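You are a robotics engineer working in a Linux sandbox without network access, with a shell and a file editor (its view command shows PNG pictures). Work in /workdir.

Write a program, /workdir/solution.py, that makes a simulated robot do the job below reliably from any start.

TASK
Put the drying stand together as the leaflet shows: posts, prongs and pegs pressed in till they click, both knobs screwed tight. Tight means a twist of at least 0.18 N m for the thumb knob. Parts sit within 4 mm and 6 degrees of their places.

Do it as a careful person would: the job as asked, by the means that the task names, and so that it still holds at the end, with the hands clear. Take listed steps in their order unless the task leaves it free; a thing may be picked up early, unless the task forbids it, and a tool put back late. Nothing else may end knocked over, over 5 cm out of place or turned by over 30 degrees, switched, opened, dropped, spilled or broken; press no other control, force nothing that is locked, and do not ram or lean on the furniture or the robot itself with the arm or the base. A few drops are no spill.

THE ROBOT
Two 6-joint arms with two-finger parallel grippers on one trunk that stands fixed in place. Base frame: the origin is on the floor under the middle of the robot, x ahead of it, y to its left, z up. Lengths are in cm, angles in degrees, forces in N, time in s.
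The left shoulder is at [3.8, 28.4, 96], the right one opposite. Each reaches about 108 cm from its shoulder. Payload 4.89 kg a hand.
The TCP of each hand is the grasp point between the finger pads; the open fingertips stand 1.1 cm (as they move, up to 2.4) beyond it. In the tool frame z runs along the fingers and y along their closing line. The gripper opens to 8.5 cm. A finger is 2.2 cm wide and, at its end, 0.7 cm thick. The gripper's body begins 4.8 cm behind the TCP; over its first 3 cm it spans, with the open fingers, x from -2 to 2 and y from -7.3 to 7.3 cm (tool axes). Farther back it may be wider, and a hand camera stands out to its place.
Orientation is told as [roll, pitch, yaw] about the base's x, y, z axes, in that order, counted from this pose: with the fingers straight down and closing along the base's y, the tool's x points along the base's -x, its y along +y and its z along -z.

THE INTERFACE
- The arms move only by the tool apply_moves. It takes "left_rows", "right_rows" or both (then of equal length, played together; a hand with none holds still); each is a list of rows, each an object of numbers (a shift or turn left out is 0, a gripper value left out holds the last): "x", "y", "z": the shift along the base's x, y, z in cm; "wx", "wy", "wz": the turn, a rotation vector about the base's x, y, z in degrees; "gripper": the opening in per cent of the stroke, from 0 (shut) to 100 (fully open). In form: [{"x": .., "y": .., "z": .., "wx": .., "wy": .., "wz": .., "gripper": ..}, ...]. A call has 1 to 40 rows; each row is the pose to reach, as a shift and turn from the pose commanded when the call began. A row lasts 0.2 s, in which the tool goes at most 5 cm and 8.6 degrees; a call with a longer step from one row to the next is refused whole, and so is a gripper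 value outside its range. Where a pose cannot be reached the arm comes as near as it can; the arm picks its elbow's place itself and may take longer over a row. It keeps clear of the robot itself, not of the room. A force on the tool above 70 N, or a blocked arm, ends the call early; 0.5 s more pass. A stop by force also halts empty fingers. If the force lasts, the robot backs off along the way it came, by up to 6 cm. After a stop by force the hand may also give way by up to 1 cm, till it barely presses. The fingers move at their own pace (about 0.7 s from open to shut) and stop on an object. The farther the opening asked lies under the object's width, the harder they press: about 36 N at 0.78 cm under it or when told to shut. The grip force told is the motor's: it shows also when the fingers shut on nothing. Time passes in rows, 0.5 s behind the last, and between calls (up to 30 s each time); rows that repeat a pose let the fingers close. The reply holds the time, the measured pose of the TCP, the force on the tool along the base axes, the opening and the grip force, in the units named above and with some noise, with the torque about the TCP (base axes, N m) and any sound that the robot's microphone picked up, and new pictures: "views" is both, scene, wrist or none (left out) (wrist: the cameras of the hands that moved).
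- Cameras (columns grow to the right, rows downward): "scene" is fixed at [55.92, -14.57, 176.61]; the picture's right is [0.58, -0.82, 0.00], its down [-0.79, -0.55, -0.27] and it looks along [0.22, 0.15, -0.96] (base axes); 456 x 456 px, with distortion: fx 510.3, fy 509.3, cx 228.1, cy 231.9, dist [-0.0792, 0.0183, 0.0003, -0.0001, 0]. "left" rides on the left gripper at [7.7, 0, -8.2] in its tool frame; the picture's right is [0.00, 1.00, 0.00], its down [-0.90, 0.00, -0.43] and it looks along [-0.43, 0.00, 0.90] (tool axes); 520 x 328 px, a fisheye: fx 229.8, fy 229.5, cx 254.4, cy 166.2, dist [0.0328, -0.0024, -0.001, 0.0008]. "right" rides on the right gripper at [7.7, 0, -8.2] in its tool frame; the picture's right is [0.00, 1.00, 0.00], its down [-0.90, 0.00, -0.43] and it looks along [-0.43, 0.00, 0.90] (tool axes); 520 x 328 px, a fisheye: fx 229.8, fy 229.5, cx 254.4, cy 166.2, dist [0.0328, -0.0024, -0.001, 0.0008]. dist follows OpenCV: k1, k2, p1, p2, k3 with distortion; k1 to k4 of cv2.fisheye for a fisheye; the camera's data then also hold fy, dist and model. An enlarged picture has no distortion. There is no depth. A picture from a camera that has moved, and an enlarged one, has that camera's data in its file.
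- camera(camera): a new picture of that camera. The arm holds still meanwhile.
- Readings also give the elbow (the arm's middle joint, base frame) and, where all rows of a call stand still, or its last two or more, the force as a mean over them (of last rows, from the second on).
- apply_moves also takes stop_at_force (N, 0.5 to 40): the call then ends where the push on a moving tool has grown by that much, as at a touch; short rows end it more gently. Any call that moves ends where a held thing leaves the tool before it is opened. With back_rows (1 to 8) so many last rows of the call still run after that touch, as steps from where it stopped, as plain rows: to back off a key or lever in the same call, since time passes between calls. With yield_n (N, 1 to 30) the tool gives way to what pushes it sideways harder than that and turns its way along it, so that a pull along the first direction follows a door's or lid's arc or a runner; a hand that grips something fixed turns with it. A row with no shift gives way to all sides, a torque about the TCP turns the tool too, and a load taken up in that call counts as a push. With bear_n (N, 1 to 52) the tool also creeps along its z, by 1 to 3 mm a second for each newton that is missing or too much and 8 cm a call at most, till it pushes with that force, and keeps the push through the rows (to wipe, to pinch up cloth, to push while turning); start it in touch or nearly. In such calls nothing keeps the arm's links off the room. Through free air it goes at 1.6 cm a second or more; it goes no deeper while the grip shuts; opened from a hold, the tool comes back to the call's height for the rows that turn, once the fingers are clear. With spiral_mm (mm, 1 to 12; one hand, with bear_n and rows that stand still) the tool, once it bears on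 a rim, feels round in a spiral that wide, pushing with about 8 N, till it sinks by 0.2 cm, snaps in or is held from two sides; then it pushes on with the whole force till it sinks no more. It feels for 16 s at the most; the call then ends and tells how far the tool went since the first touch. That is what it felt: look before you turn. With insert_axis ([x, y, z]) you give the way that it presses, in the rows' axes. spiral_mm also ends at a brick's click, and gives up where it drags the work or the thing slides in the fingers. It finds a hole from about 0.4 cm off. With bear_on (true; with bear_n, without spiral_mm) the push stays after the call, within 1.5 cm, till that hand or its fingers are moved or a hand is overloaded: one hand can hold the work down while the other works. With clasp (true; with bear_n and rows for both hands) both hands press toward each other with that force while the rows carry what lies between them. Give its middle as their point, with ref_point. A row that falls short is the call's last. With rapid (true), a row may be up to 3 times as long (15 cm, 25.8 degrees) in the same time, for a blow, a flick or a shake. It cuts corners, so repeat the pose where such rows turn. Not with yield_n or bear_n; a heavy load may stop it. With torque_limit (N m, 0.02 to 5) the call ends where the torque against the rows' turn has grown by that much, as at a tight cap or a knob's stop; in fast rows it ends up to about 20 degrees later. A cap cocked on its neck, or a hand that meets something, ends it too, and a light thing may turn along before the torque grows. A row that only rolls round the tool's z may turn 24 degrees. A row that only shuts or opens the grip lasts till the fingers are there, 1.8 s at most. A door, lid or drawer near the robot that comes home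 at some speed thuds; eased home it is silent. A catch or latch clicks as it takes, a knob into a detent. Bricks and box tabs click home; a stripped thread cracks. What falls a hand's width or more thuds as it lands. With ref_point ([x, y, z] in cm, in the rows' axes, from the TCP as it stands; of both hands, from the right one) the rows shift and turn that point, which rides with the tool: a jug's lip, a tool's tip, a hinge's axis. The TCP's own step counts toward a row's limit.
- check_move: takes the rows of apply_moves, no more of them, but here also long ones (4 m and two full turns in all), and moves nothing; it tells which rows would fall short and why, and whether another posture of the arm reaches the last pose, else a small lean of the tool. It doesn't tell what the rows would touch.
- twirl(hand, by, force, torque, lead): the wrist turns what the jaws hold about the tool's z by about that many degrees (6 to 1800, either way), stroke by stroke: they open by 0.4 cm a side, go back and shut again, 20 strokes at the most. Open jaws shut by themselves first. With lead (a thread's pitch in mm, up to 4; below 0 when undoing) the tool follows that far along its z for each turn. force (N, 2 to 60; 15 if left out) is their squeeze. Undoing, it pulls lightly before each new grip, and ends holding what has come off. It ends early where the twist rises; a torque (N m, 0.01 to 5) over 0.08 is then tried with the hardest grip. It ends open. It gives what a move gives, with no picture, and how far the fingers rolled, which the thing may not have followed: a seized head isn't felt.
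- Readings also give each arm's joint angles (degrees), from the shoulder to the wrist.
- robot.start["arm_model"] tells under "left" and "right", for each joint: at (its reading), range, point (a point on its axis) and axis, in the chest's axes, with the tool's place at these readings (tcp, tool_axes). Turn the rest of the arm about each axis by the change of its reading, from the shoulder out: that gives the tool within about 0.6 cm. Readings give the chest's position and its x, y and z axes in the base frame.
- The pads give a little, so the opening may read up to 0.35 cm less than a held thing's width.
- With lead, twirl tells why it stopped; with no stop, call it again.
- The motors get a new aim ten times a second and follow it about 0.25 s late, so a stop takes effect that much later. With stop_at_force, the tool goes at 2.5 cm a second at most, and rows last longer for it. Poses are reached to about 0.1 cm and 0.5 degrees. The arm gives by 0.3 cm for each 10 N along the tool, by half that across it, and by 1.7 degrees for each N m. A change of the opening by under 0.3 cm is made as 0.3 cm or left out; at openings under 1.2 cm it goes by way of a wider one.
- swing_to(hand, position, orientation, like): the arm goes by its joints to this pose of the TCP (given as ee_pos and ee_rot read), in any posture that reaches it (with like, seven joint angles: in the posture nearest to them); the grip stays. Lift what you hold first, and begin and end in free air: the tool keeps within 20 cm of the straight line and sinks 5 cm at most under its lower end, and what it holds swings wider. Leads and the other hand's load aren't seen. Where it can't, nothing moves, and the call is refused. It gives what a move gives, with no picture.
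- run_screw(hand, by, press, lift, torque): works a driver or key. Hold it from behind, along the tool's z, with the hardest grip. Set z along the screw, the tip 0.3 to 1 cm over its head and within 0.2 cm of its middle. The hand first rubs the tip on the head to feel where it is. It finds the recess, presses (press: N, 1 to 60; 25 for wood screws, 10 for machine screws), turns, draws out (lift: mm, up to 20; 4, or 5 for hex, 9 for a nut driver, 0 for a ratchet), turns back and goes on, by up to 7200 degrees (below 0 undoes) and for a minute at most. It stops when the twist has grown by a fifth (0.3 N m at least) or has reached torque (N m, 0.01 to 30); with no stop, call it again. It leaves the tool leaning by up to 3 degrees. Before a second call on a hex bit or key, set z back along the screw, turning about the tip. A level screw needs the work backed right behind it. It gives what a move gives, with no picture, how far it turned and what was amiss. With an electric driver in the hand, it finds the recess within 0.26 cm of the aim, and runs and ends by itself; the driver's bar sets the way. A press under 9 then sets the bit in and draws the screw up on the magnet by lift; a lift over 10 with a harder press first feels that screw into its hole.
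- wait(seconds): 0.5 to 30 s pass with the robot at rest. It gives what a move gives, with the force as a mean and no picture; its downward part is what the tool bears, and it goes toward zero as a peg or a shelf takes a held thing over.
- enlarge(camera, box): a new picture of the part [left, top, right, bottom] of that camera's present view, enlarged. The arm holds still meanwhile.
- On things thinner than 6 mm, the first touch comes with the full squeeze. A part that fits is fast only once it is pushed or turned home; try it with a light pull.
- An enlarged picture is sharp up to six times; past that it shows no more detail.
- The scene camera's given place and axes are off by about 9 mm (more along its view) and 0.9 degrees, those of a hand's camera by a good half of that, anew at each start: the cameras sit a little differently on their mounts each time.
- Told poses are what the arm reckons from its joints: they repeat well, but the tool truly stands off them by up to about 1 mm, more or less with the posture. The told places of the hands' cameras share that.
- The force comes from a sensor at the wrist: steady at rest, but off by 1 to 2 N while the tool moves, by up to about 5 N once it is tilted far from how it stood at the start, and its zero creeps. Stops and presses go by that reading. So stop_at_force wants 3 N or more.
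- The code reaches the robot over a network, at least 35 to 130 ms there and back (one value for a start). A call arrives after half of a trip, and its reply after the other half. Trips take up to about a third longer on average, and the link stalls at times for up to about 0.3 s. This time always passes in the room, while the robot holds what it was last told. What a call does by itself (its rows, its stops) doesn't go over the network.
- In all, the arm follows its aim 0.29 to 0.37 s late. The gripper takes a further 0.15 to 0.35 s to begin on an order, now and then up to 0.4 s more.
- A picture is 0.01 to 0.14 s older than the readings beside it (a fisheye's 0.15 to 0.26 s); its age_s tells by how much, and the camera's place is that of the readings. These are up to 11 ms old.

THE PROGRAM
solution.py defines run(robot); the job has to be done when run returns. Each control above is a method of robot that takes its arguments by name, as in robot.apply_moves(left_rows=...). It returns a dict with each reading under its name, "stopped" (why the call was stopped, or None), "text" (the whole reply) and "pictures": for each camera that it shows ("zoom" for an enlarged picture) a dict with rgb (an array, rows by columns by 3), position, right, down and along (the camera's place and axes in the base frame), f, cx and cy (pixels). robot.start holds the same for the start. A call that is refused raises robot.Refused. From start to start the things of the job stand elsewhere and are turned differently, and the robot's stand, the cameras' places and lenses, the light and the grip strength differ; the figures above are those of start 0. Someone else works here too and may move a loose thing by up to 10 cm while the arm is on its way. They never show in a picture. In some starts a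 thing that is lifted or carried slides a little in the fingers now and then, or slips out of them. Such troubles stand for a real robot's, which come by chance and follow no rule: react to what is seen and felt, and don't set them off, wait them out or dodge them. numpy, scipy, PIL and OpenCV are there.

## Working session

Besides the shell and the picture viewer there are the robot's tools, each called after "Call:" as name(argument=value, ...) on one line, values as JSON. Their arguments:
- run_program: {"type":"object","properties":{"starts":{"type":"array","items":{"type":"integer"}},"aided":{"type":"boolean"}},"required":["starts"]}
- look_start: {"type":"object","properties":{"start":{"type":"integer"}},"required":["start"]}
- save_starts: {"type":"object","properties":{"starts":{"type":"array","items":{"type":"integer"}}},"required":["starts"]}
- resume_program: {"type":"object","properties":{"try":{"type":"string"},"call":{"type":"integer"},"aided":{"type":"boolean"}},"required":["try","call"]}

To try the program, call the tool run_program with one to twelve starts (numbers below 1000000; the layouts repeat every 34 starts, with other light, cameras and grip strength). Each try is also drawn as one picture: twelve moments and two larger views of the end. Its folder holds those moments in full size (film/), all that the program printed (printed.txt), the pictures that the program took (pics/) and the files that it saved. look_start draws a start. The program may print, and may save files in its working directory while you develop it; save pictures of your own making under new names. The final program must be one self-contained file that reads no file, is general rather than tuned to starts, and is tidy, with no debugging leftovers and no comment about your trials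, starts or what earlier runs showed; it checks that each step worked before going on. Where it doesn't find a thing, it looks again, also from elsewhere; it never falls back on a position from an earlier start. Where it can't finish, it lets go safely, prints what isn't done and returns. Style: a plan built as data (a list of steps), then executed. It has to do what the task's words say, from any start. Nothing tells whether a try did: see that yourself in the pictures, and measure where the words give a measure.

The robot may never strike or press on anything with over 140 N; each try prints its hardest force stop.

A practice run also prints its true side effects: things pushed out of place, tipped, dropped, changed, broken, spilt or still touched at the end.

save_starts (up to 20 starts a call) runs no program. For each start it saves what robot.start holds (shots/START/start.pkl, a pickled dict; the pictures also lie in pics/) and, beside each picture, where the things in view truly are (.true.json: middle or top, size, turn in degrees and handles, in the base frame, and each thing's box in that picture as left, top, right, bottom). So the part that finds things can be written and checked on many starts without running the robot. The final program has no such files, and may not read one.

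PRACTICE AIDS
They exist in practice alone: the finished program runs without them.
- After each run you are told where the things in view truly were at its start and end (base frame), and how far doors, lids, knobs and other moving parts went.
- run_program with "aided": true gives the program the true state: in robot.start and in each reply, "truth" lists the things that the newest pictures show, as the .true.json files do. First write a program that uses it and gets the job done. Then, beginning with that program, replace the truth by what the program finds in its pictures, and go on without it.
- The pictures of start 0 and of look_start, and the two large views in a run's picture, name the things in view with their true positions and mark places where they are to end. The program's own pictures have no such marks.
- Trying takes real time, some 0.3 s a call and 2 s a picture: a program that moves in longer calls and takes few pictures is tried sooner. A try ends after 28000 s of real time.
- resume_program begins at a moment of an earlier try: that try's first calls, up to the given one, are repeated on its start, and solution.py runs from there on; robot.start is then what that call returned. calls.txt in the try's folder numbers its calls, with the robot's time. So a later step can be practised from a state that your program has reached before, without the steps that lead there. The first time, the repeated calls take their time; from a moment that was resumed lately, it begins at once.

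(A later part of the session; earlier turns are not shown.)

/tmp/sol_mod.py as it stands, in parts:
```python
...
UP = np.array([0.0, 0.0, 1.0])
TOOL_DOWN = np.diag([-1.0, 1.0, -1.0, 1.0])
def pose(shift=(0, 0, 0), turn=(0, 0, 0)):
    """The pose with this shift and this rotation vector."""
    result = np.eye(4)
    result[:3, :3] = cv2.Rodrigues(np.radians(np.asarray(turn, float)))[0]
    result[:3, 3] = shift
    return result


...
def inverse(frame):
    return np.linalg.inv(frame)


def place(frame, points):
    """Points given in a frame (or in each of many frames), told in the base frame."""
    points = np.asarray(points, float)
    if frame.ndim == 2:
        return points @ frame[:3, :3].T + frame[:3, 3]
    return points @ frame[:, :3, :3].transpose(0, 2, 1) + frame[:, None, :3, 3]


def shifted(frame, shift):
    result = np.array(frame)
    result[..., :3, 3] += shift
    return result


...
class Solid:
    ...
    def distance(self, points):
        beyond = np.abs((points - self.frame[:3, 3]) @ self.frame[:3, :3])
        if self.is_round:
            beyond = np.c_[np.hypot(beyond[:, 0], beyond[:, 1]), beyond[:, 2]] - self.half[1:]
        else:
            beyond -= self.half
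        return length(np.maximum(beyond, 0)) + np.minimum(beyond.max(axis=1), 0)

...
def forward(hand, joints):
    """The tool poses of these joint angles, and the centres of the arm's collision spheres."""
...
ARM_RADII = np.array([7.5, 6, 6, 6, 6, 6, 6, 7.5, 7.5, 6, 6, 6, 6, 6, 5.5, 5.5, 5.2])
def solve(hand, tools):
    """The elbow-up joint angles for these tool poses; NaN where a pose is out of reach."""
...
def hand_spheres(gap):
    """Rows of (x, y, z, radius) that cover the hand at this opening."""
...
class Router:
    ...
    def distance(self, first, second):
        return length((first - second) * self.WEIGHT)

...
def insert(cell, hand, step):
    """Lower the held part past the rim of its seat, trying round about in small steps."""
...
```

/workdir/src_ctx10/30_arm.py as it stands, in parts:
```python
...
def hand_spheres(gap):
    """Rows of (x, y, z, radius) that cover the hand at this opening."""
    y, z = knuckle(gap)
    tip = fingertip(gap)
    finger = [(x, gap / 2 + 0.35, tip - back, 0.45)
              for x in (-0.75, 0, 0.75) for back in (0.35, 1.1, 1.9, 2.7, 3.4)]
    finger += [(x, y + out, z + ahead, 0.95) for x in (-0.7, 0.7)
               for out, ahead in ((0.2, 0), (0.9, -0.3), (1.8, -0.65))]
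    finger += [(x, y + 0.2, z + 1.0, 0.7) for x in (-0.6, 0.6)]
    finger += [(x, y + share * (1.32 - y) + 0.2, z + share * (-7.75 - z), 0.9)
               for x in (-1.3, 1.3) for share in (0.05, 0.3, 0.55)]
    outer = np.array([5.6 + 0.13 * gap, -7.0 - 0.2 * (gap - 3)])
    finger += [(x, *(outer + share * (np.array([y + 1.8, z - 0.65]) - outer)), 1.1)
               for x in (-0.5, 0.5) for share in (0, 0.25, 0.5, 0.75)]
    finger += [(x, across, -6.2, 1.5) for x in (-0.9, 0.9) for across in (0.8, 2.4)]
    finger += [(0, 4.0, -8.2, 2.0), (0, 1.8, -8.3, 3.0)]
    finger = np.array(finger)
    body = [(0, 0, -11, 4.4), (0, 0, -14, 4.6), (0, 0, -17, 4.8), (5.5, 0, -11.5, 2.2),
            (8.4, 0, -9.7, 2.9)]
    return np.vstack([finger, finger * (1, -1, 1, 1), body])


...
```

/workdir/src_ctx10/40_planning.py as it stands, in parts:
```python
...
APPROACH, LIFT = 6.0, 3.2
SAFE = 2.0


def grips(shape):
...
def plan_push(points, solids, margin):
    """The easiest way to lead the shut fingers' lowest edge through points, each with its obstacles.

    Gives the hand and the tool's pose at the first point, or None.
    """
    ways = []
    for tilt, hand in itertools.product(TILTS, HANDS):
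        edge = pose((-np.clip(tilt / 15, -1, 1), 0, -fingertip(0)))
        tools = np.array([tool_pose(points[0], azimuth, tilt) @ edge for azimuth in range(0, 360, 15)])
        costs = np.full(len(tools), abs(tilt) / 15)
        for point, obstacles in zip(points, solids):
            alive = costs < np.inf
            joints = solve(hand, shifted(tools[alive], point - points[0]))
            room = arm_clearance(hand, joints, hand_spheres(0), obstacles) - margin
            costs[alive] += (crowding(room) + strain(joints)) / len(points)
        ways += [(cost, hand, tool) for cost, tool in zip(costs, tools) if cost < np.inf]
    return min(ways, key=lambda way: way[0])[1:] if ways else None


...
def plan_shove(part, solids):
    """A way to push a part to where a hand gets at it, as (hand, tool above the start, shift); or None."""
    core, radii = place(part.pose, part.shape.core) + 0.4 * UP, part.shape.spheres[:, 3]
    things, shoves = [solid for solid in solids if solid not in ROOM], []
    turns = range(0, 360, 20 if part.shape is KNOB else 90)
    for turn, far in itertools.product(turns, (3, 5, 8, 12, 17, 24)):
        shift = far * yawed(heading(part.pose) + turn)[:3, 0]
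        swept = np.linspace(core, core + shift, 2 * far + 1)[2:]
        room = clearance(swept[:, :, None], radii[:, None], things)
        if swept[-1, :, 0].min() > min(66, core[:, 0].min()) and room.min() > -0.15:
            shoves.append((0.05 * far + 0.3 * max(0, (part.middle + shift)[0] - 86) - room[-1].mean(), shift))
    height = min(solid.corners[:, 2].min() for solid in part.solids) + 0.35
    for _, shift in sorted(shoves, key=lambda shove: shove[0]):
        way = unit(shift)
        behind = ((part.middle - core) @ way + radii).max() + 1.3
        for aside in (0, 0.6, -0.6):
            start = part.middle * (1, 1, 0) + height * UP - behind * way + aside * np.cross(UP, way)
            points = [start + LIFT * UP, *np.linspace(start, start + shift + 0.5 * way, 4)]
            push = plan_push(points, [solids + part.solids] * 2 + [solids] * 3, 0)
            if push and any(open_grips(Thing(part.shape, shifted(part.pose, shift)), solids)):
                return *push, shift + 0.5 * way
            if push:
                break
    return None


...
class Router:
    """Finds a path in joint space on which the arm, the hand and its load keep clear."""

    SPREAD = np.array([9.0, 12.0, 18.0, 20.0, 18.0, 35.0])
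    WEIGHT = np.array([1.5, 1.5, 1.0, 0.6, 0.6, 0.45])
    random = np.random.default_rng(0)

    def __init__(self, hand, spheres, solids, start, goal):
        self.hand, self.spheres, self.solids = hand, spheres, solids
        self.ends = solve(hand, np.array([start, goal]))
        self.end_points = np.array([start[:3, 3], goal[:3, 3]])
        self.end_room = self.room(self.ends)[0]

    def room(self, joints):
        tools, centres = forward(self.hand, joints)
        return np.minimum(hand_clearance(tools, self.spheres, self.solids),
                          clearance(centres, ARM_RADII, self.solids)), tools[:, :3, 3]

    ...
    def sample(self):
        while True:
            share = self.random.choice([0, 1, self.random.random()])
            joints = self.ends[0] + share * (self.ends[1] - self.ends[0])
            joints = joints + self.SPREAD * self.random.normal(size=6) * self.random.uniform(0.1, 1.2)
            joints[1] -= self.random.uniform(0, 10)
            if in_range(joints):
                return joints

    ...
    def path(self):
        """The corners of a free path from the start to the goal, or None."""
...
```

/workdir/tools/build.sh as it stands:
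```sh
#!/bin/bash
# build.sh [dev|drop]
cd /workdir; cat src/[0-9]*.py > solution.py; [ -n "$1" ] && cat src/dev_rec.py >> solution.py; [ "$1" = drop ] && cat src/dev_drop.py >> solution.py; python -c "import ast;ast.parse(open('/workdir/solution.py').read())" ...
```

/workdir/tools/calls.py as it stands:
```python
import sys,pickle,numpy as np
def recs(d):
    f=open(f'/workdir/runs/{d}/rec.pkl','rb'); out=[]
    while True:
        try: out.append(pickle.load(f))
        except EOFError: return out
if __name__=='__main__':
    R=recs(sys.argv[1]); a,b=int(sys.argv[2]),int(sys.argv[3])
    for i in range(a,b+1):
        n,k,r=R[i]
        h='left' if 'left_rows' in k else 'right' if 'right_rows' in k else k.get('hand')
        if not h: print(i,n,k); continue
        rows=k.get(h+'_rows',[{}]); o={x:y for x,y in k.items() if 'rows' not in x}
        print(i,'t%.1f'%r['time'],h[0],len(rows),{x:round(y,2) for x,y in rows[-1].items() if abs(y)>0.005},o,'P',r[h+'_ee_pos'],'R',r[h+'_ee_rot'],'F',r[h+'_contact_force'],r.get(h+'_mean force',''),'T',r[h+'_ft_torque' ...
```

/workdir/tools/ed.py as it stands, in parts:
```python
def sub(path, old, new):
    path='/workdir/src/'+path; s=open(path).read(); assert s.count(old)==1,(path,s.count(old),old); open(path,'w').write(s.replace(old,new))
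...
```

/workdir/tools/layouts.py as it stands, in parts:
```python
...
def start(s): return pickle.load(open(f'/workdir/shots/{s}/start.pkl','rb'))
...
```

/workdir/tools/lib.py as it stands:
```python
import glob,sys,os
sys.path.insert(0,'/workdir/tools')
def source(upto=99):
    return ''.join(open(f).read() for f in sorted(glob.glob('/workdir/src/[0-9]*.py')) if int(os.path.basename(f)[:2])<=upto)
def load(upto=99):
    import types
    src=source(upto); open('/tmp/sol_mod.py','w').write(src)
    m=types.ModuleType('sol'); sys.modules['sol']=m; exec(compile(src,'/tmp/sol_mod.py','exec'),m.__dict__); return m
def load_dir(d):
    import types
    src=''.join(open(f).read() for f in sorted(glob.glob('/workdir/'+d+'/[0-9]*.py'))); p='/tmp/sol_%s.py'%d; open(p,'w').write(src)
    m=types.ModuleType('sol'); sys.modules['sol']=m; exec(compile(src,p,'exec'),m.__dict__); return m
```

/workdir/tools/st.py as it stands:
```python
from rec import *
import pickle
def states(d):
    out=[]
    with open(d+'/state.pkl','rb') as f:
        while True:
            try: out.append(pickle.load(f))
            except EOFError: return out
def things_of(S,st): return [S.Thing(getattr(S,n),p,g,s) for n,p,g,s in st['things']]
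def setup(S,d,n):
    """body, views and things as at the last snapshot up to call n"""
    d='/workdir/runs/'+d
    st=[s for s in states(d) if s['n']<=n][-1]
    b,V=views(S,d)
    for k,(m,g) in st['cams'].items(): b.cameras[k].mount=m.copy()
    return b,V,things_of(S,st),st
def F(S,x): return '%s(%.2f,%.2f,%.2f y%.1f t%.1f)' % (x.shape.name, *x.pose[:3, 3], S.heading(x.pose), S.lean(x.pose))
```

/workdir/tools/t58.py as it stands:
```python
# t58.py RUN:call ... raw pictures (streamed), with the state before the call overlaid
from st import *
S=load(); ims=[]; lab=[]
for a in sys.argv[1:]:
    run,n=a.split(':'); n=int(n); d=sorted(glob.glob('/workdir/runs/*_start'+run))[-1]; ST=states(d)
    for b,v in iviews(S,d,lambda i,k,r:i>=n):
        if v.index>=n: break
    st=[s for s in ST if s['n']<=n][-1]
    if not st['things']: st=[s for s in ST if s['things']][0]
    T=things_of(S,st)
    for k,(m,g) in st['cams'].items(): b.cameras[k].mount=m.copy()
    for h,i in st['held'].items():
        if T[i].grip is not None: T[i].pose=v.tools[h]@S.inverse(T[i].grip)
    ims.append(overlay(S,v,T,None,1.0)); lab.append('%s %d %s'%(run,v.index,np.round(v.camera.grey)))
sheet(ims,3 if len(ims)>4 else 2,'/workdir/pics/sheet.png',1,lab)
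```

```bash
cd /workdir/tools; python - <<'E'
from calls import *
R=recs('026_start193')
print(R[1082][2]['stopped']); print(R[1082][1])
for i in (404,405,406,407,408):
    n,k,r=R[i]; print(i,n,r.get('left_ee_pos'),r.get('left_contact_force'),r.get('stopped'))
E
python t58.py 193:1077 193:1079 193:1075 193:1086
```

```text
stopped in row 3 (left hand): the force on the tool changed by as much as was asked; the commanded pose now lies on the row's line, as far along as the tool got
{'left_rows': [{'x': 0.0, 'y': 0.0, 'z': -0.13827160493826796, 'wx': 0.0, 'wy': 0.0, 'wz': 0.0}, {'x': 0.0, 'y': 0.0, 'z': -0.4148148148148181, 'wx': 0.0, 'wy': 0.0, 'wz': 0.0}, {'x': 0.0, 'y': 0.0, 'z': -0.8098765432098816, 'wx': 0.0, 'wy': 0.0, 'wz': 0.0}, {'x': 0.0, 'y': 0.0, 'z': -1.204938271604945, 'wx': 0.0, 'wy': 0.0, 'wz': 0.0}, {'x': 0.0, 'y': 0.0, 'z': -1.5999999999999943, 'wx': 0.0, 'wy': 0.0, 'wz': 0.0}, {'x': 0.0, 'y': 0.0, 'z': -1.9950617283950578, 'wx': 0.0, 'wy': 0.0, 'wz': 0.0}, {'x': 0.0, 'y': 0.0, 'z': -2.3901234567901213, 'wx': 0.0, 'wy': 0.0, 'wz': 0.0}, {'x': 0.0, 'y': 0.0, 'z': -2.7851851851851848, 'wx': 0.0, 'wy': 0.0, 'wz': 0.0}, {'x': 0.0, 'y': 0.0, 'z': -3.061728395061735, 'wx': 0.0, 'wy': 0.0, 'wz': 0.0}, {'x': 0.0, 'y': 0.0, 'z': -3.200000000000003, 'wx': 0.0, 'wy': 0.0, 'wz': 0.0}, {'x': 0.0, 'y': 0.0, 'z': -3.200000000000003, 'wx': 0.0, 'wy': 0.0, 'wz': 0.0}], 'stop_at_force': 4.0}
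404 apply_moves [83.17, 8.86, 83.74] [-0.8, 0.7, -0.3] None
405 apply_moves [83.2, 8.85, 80.56] [-0.7, 0.1, -0.3] None
406 apply_moves [82.76, 12.25, 80.57] [-0.4, 0.4, -0.6] stopped in row 12 (left hand): the force on the tool changed by as much as was asked; the commanded pose now lies on the row's line, as far along as the tool got
407 apply_moves [82.76, 11.83, 80.55] [-0.7, 0.4, -0.8] None
408 apply_moves [82.72, 11.84, 83.69] [-0.8, 0.2, -0.9] None
```

View /workdir/pics/sheet.png

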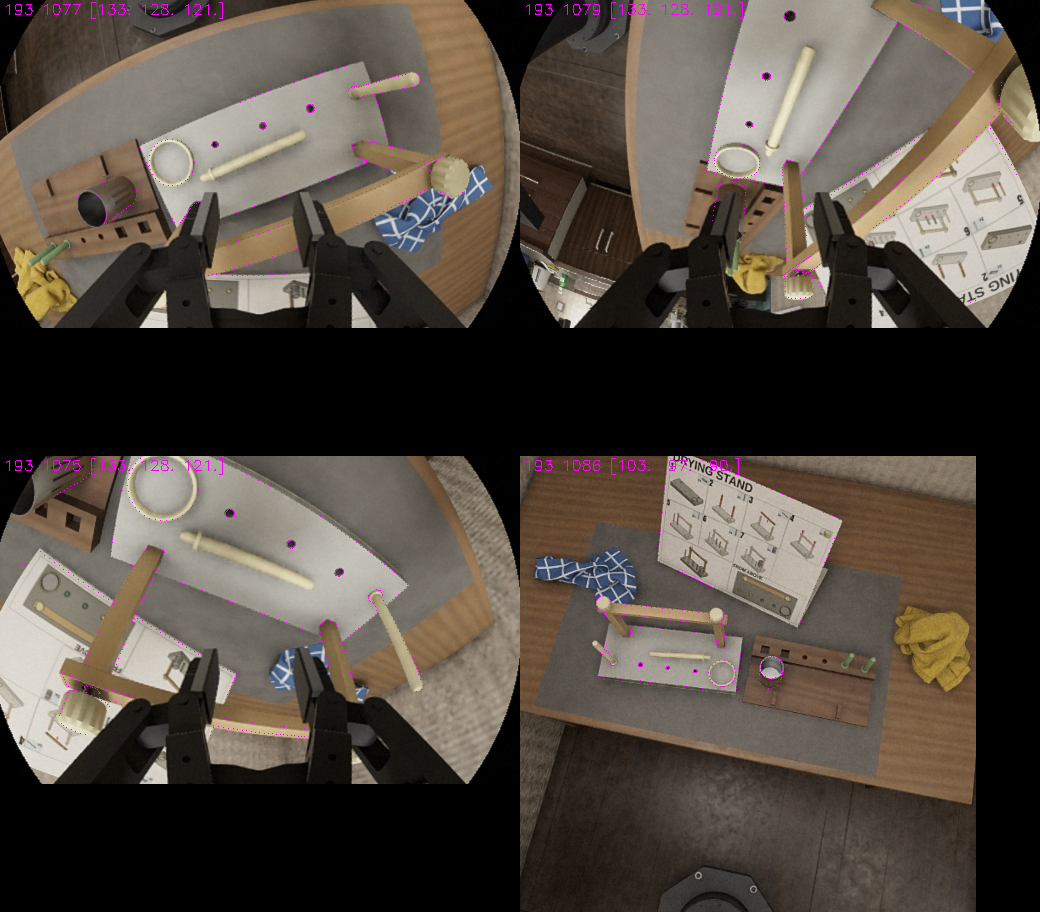

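```bash
cd /workdir/tools; cat > t72.py <<'E'
from st import *
from calls import recs
S=load(); globals().update({k:v for k,v in vars(S).items() if not k.startswith('__')})
st=[s for s in states('/workdir/runs/026_start193') if s['n']<=1081][-1]; K=things_of(S,st)
tool=pose((83.85,21.2,83.73),Rotation.from_euler('xyz',[0.2,-22.1,-.5],degrees=True).as_rotvec(degrees=True))@TOOL_DOWN
sp=hand_spheres(0)
for dz in (0,-1,-3.2):
  for k in K:
    if k.seat is not None:
        P=place(shifted(tool,dz*UP),sp[:,:3]); d=np.min([s.distance(P) for s in k.solids],axis=0)-sp[:,3]; i=d.argmin()
        j=solve('left',shifted(tool,dz*UP)); c=forward('left',j)[1][0]; da=np.min([s.distance(c) for s in k.solids],axis=0)-ARM_RADII
        if min(d[i],da.min())<3: print(dz,F(S,k),'hand %.2f'%d[i],sp[i].round(1),'arm %.2f'%da.min(), 'in tool',place(inverse(shifted(tool,dz*UP)),k.middle).round(1))
E
python t72.py; grep "sits" ../runs/026_start193/log.txt | cut -c1-200 | tail -3; tail -5 ../runs/026_start193/printed.txt | cut -c1-600
```

```text
0 rail(85.67,23.88,91.80 y-85.1 t0.0) hand 0.75 [  0.    0.  -11.    4.4] arm 7.53 in tool [-4.9  2.7 -7.3]
-1 rail(85.67,23.88,91.80 y-85.1 t0.0) hand 0.67 [  0.    0.  -11.    4.4] arm 6.80 in tool [-5.3  2.7 -8.3]
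-3.2 rail(85.67,23.88,91.80 y-85.1 t0.0) hand 0.78 [  0.    0.  -11.    4.4] arm 5.37 in tool [ -6.1   2.7 -10.3]
1048 t2502   sits None 0.01 None base(81.09,23.48,74.00 y-85.0 t0.0) T[81.0, 23.3, 76.1] z74.0 y-85 t0
1073 t2563   sits None 0.02 None base(81.08,23.48,74.00 y-85.1 t0.0) T[81.0, 23.3, 76.1] z74.0 y-85 t0
1098 t2625   sits None 0.02 None base(81.10,23.49,74.00 y-85.1 t0.0) T[81.0, 23.3, 76.1] z74.0 y-85 t0
CAP
['164:dropped', '228:dropped', '454:dropped', '721:dropped', '1087:no way to take the prong to its place', '1398:no way to take the prong to its place', '1712:no way to take the prong to its place', '2026:no way to take the prong to its place'] wall 4200 cpu 437
```

```bash
cd /workdir/tools; sed -n '/^518 /,/^640 /p' ../runs/026_start180/log.txt | grep "measure\|found\|TROUB\|sits" | cut -c1-150 | head -24; python t58.py 180:522 180:541 180:543 180:545
```

```text
518 t1115 TROUBLE dropped
527 t1133 found board(87.66,-21.61,74.00 y-90.1 t0.0) T[87.5, -21.5, 75.3] z74.0 y-90 t0 q 0.72 1
533 t1146   sits None 0.01 None base(87.76,14.13,74.00 y-90.3 t0.0) T[87.9, 14.2, 76.1] z74.0 y-90 t0
539 t1160  measure peg(83.42,13.06,77.53 y-0.0 t0.0) -> [0.98 peg(84.75,14.35,75.96 y69.0 t0.5)]
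545 t1173  measure peg(89.95,-7.76,74.80 y-0.0 t0.0) -> [0.36 peg(89.61,-8.16,74.50 y-7.4 t30.9)]
545 t1173  measure peg(87.21,-7.60,78.54 y84.7 t92.4) -> [0.18 peg(87.89,-7.29,75.92 y80.2 t85.1)]
551 t1188  measure peg(82.93,13.42,78.51 y112.7 t92.3) -> [0.15 peg(83.31,13.62,78.52 y108.1 t92.4)]
560 t1218  measure peg(83.16,12.80,77.50 y-0.0 t0.0) -> [0.95 peg(84.86,14.41,75.81 y6.8 t0.4)]
566 t1231  measure peg(87.21,-7.60,78.54 y84.7 t92.4) -> [0.19 peg(87.65,-7.94,76.61 y94.3 t85.8)]
566 t1231  measure peg(89.95,-7.76,74.80 y-0.0 t0.0) -> [0.19 peg(89.35,-7.63,74.80 y-4.9 t0.0)]
572 t1246  measure peg(84.22,12.65,78.53 y169.4 t92.4) -> [0.12 peg(84.77,12.58,78.51 y177.1 t92.4)]
581 t1278  measure peg(89.82,-15.86,75.76 y179.2 t92.4) -> [0.69 peg(89.61,-16.09,75.85 y177.7 t92.4)]
581 t1278 found peg(89.61,-16.09,75.85 y177.7 t92.4) T[89.9, -11.2, 75.6] z74.1 y179 t92 q 0.69 1
581 t1278 TROUBLE no way to take the peg to its place
588 t1298 found board(87.68,-21.61,74.00 y-90.1 t0.0) T[87.5, -21.5, 75.3] z74.0 y-90 t0 q 0.71 1
594 t1311   sits None 0.01 None base(87.76,14.17,74.00 y-90.2 t0.0) T[87.9, 14.2, 76.1] z74.0 y-90 t0
600 t1326  measure peg(83.41,12.96,77.52 y-0.0 t0.0) -> [0.97 peg(84.74,14.33,75.94 y-22.7 t0.2)]
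606 t1339  measure peg(89.94,-7.80,74.80 y-0.0 t0.0) -> [0.35 peg(90.51,-7.39,74.43 y98.6 t28.9)]
606 t1339  measure peg(87.20,-7.36,78.52 y75.1 t92.4) -> [0.09 peg(87.28,-7.56,77.62 y79.8 t92.4)]
613 t1358  measure peg(84.20,12.51,78.54 y169.2 t92.4) -> [0.15 peg(84.53,13.09,78.51 y175.3 t92.4)]
622 t1385  measure peg(83.22,12.74,77.50 y0.0 t0.0) -> [0.97 peg(84.85,14.44,75.91 y101.0 t0.3)]
628 t1398  measure peg(89.87,-7.78,74.79 y-0.0 t0.0) -> [0.18 peg(89.48,-7.62,74.80 y-4.8 t0.0)]
634 t1411  measure peg(86.24,16.04,77.44 y-0.0 t0.0) -> [0.96 peg(84.83,14.47,75.73 y8.6 t0.2)]
634 t1411  measure peg(82.89,13.73,78.53 y103.2 t92.4) -> [0.17 peg(83.59,14.08,76.67 y108.6 t53.4)]
```

View /workdir/pics/sheet.png

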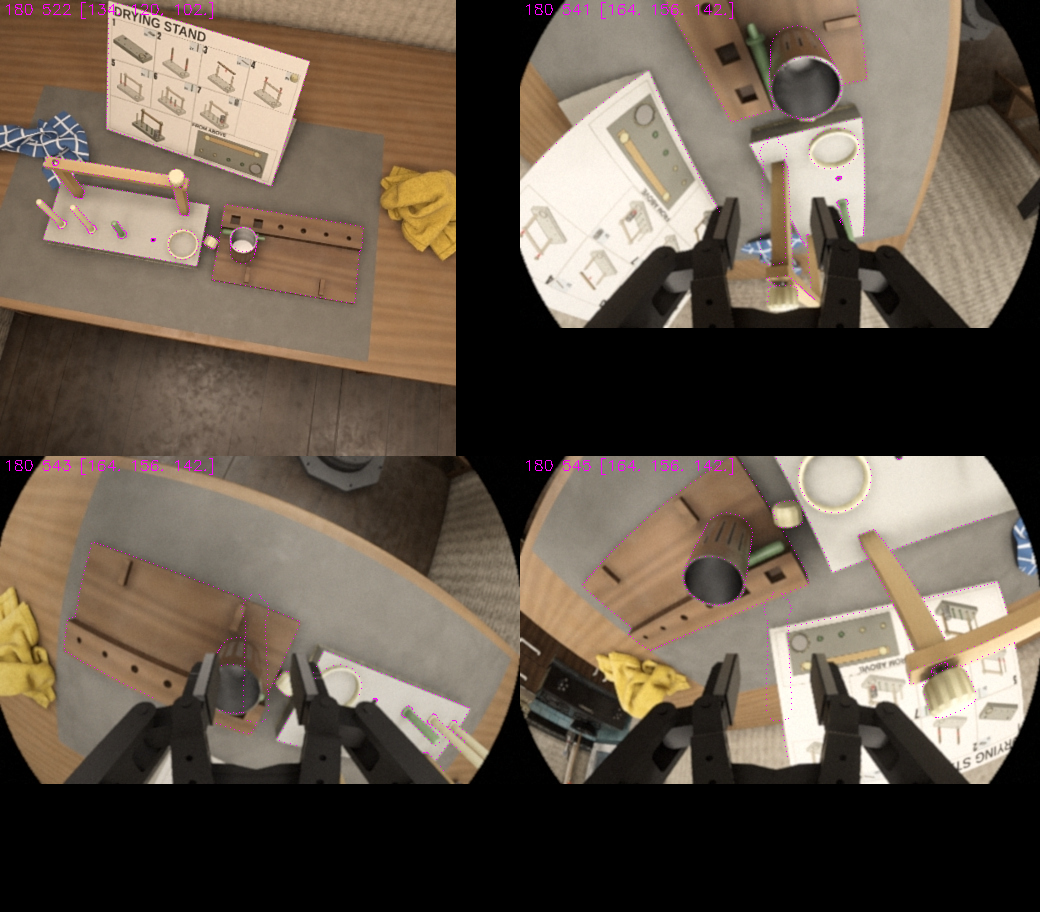

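```bash
cd /workdir/tools; cat reach.py; cat t47.py t68.py; head -c 1500 t36.py
```

```text
from lib import *; from layouts import truth,start
import time
S=load(90); globals().update({k:v for k,v in S.__dict__.items() if k[:2]!="__"})
def world(s):
    W=[]
    sh={'base':BASE,'rail':RAIL,'holder':HOLDER,'post':POST,'knob':KNOB,'prong':PRONG,'peg':PEG}
    for t in truth(s):
        for k,v in sh.items():
            if t['name'].endswith(k):
                c=t['centre']; z=t['foot_top_z'][0]
                if t['tilt']>60: v=RAIL_ON_EDGE
                elif t['tilt']: z=max(z,75 if v is RAIL else 74.8)
                W.append(Thing(v,pose((c[0],c[1],z),(0,0,t['yaw']))))
    p=max((t for t in W if t.shape is POST),key=lambda t:t.pose[1,3])
    by=p.pose[1,3]-12.5
    W.append(Thing(BOARD,pose((p.pose[0,3]-5.2,by,74),(0,0,-90))))
    W.append(Thing(LEAFLET,pose((103,by+20,74),(0,0,-86))))
    return W
if __name__=='__main__':
  for s in map(int,sys.argv[1:]):
    W=world(s); B=[t for t in W if t.shape is BASE][0]; out=[]; t0=time.time()
    for step in make_plan():
        goal=step.goal(B); sol=lambda p:ROOM+[x for t in W if t is not p for x in t.solids]
        parts=[t for t in W if t.shape.name==step.shape.name and t.seat is None]
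        ways=[w for w in (plan_transfer(p,goal,sol(p)) for p in parts if p.shape is step.shape) if w]; tag=''
        if not ways: ways=[w for w in (plan_relay(p,goal,sol(p)) for p in parts) if w]; tag='RELAY'
        if ways:
            w=min(ways,key=lambda w:w.cost); part=w.part; v=w.goal.visit(w.hand,part.shape,w.grip,sol(part))
            out.append('%s%s:%s%d(%.1f)%s'%(tag,step.name[:2],w.hand[0],round(lean(w.grip@TOOL_DOWN)),w.cost,v.sweep or ''))
        else: out.append(step.name+':**NONE**'); part=parts[0]
        part.pose=goal.frame; part.seat=step.seat; part.shape=step.shape
    print(s,' '.join(out),'%.0fs'%(time.time()-t0),flush=True)
# planner on the real drop cases
from st import *
import time
S=load(); globals().update({k:v for k,v in vars(S).items() if not k.startswith('__')})
def plan_cases(tags=None):
    for tag,name,P,K in pickle.load(open('/workdir/pics/cases.pkl','rb')):
        if tags and not any(t in tag for t in tags): continue
        K=[Thing(globals()[n],p,None,s) for n,p,s in K]; part=Thing(globals()[name],P); base=K[[k.shape for k in K].index(BASE)]
        step=[s for s in make_plan() if s.shape is part.shape and not any(k.seat is not None and k.shape is s.shape and length(k.seat[:2,3]-s.spot)<1 for k in K)][0]
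        yield tag,part,K,step.goal(base),ROOM+[s for k in K for s in k.solids]
if __name__=='__main__':
  for tag,part,K,goal,solids in plan_cases(sys.argv[1:]):
    t=time.time(); d=plan_transfer(part,goal,solids) if not(part.shape is KNOB and lean(part.pose)>6) else None
    r=d or plan_relay(part,goal,solids)
    print(tag,part.shape.name,part.middle.round(0),'y%d t%d'%(heading(part.pose),lean(part.pose)),'direct' if d else 'relay' if r else '**NONE**','%.1f'%r.cost if r else '','%.0fs'%(time.time()-t),flush=True)
from t47 import *
def go(tag,part,goal,solids,K):
    out=[]; t=time.time()
    for _ in range(5):
        if not(part.shape is KNOB and lean(part.pose)>6) and plan_transfer(part,goal,solids): out.append('direct'); break
        if plan_relay(part,goal,solids): out.append('relay'); break
        w=plan_shove(part,solids)
        if not w: out.append('**NONE**'); break
        out.append('shove %s t%d %s'%(w[0][0],lean(w[1]@TOOL_DOWN),w[2][:2].round()))
        part=Thing(part.shape,shifted(part.pose,w[2]-.5*unit(w[2])))
        if part.shape is KNOB: part.pose=shifted(resting(KNOB,74,heading(part.pose),90),part.middle*(1,1,0))
        lv=levels_under(part,K,.1).max(); part.pose[2,3]+=lv-min(s.corners[:,2].min() for s in part.solids)
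    print(tag,part.shape.name,part.middle.round(),out,'%.0fs'%(time.time()-t),flush=True)
if __name__=='__main__':
    for tag,part,K,goal,solids in plan_cases(['75@189','79@196','84@229']): go(tag,part,goal,solids,K)
    st=[s for s in states('/workdir/runs/025_start139') if s['n']<=157][-1]
    K=[t for t in things_of(S,st) if t.shape is not RAIL]; base=[k for k in K if k.shape is BASE][0]
    go('139',Thing(RAIL,pose((97.6,24.16,74),(0,0,80.8))),make_plan()[2].goal(base),ROOM+[box((-25,140),(76.6,140),(0,200))]+[s for k in K for s in k.solids],K)
# planner coverage for fallen parts
from reach import *
rng=np.random.default_rng(int(sys.argv[2])); shape=globals()[sys.argv[1]]; res=[]
for trial in range(int(sys.argv[3])):
    s=rng.integers(24); W=world(s); B=[t for t in W if t.shape is BASE][0]; plan=make_plan()
    k=rng.choice([i for i,x in enumerate(plan) if x.shape is shape]); step=plan[k]
    for x in plan[:k]:
        p=[t for t in W if t.shape.name==x.shape.name and t.seat is None][0]; p.pose=x.goal(B).frame; p.seat=x.seat; p.shape=x.shape
    part=[t for t in W if t.shape.name==shape.name and t.seat is None][0]; W.remove(part); src=part.middle; goal=step.goal(B); sol=ROOM+[x for t in W for x in t.solids]
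    while True:
        at=src+rng.uniform(.2,1.1)*(goal.frame[:3,3]-src)+rng.normal(size=3)*8; roll=float(sys.argv[4]) if len(sys.argv)>4 else shape.lying
        part=Thing(shape,shifted(resting(shape,74,rng.uniform(0,360),roll),at*(1,1,0))); lv=levels_under(part,W,.1); part.pose[2,3]+=lv.max()-74
        if (lv==lv.max()).mean()>.7 and at[0]>64 and clearance(place(part.pose,shape.spheres[:,:3]+0)+.35*UP,shape.spheres[:,3],sol)>-.3: break
    t=time.time(); tag=''
    for _ in range(5):
        w=not (shape is KNOB and lean(part.pose)>6) and plan_transfer(part,goal,sol)
        if w: tag+='D%d'%round(lean(w.grip@TOOL_DOWN)); break
        w=plan_relay(part,goal,sol)
        if not w:
            v=plan_shove(part,sol)
            if v:
                tag+='S'; part=Thing(shape,shifted(part.pose,v[2]-.5*unit(v
```

```bash
cd /workdir/tools; (python reach.py $(seq 0 23) > /tmp/reach_before.txt &) ; sleep 3; cd /workdir; python - <<'E'
import sys; sys.path.insert(0,'/workdir/tools')
from ed import *
sub('30_arm.py','''    body = [(0, 0, -11, 4.4), (0, 0, -14, 4.6), (0, 0, -17, 4.8), (5.5, 0, -11.5, 2.2),
            (8.4, 0, -9.7, 2.9)]''','''    body = [(-2.2, 0, -9.2, 2.3), (2.2, 0, -9.2, 2.3), (0, 0, -11, 4.4), (0, 0, -14, 4.6),
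            (0, 0, -17, 4.8), (5.5, 0, -11.5, 2.2), (8.4, 0, -9.7, 2.9)]''')
sub('40_planning.py','''SAFE = 2.0
''','''SAFE = 2.0
CHANCE = np.random.default_rng(0)
''')
sub('40_planning.py','''    random = np.random.default_rng(0)
''','')
s=open('/workdir/src/40_planning.py').read().replace('self.random.','CHANCE.'); open('/workdir/src/40_planning.py','w').write(s)
sub('40_planning.py','''            shoves.append((0.05 * far + 0.3 * max(0, (part.middle + shift)[0] - 86) - room[-1].mean(), shift))
''','''            cost = 0.05 * far + 0.3 * max(0, (part.middle + shift)[0] - 86) - room[-1].mean()
            shoves.append((cost + CHANCE.random() / 2, shift))
''')
sub('40_planning.py','''        costs = np.full(len(tools), abs(tilt) / 15)
''','''        costs = abs(tilt) / 15 + CHANCE.random(len(tools)) / 4
''')
E
cd tools; python reach.py $(seq 0 23) > /tmp/reach_after.txt; sleep 5; python - <<'E'
a=open('/tmp/reach_before.txt').read().split('\n'); b=open('/tmp/reach_after.txt').read().split('\n')
for x,y in zip(a,b):
    d=[(p,q) for p,q in zip(x.split()[:-1],y.split()[:-1]) if p!=q]
    if d or 'NONE' in y: print(x.split()[0],d,'NONE' in y)
print(len(a),len(b)); print(b[10]); print(b[15])
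E
```

```text
25 25
10 po:r31(1.4) po:l39(1.0) ra:l22(3.0) kn:l31(5.4)110 RELAYkn:r0(0.7) pr:r46(1.8) pr:r39(0.5) pe:r22(0.2) pe:r22(0.1) ho:l22(0.1) 4s
15 po:r31(1.4) po:l39(1.0) ra:l36(5.2) kn:l46(5.1)130 RELAYkn:r46(4.4) pr:l53(2.0) pr:r39(0.5) pe:r22(0.2) pe:r22(0.0) ho:l22(0.1) 3s
```

```bash
cd /workdir; tools/build.sh; awk 'length>110{print FILENAME": "FNR": "length}' src/[0-9]*.py; python - <<'E'
import re,ast
s=open('/workdir/solution.py').read(); t=ast.parse(s)
names=set()
for n in ast.walk(t):
    if isinstance(n,(ast.FunctionDef,ast.ClassDef)): names.add(n.name)
for n in t.body:
    if isinstance(n,ast.Assign):
        for x in ast.walk(n.targets[0]):
            if isinstance(x,ast.Name): names.add(x.id)
print([n for n in names if len(re.findall(r'\b'+n+r'\b',s))<2])
print([ (m.start(), ) for m in re.finditer(r'\n\n\n\n',s)])
E
which pyflakes flake8 pycodestyle; python -m pyflakes --version
```

```text
2437 solution.py
['__len__', '__getitem__']
[(97436,), (107337,)]which: no pyflakes in (/usr/local/sbin:/usr/local/bin:/usr/sbin:/usr/bin:/sbin:/bin)
which: no flake8 in (/usr/local/sbin:/usr/local/bin:/usr/sbin:/usr/bin:/sbin:/bin)
which: no pycodestyle in (/usr/local/sbin:/usr/local/bin:/usr/sbin:/usr/bin:/sbin:/bin)
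python3.13: No module named pyflakes
```

```bash
cd /workdir; cat > tools/lint.py <<'E'
import symtable,builtins,ast
s=open('/workdir/solution.py').read(); top=symtable.symtable(s,'s','exec')
G={x.get_name() for x in top.get_symbols() if x.is_assigned() or x.is_imported() or x.is_namespace()}|set(dir(builtins)); used=set()
def walk(t):
    for x in t.get_symbols():
        if x.is_referenced() and (x.is_global() or t is top):
            used.add(x.get_name())
            if x.get_name() not in G: print('undefined',x.get_name(),t.get_name())
    for c in t.get_children(): walk(c)
walk(top); print('unused',[x for x in G-set(dir(builtins))-used if x!='run'])
for f in ast.walk(ast.parse(s)):
    if isinstance(f,ast.FunctionDef):
        N=[n for n in ast.walk(f) if isinstance(n,ast.Name)]; L={n.id for n in N if isinstance(n.ctx,ast.Load)}
        u={n.id for n in N if isinstance(n.ctx,ast.Store)}|{a.arg for a in f.args.args}
        if u-L-{'_','self'}: print('unused local',f.name,u-L-{'_','self'})
print('long',[i for i,l in enumerate(s.split('\n'),1) if len(l)>110],'blank',s.count('\n\n\n\n'))
E
python - <<'E'
import glob,re
for f in sorted(glob.glob('/workdir/src/[0-9]*.py')):
    s=open(f).read().strip('\n')+'\n'
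    open(f,'w').write(s if '10_' in f else '\n\n'+s)
E
tools/build.sh; python tools/lint.py; tools/build.sh dev
```

```text
2437 solution.py
unused ['RIDGE_TOP', 'rectangle']
unused local press_home {'step'}
long [] blank 0
2536 solution.py
```

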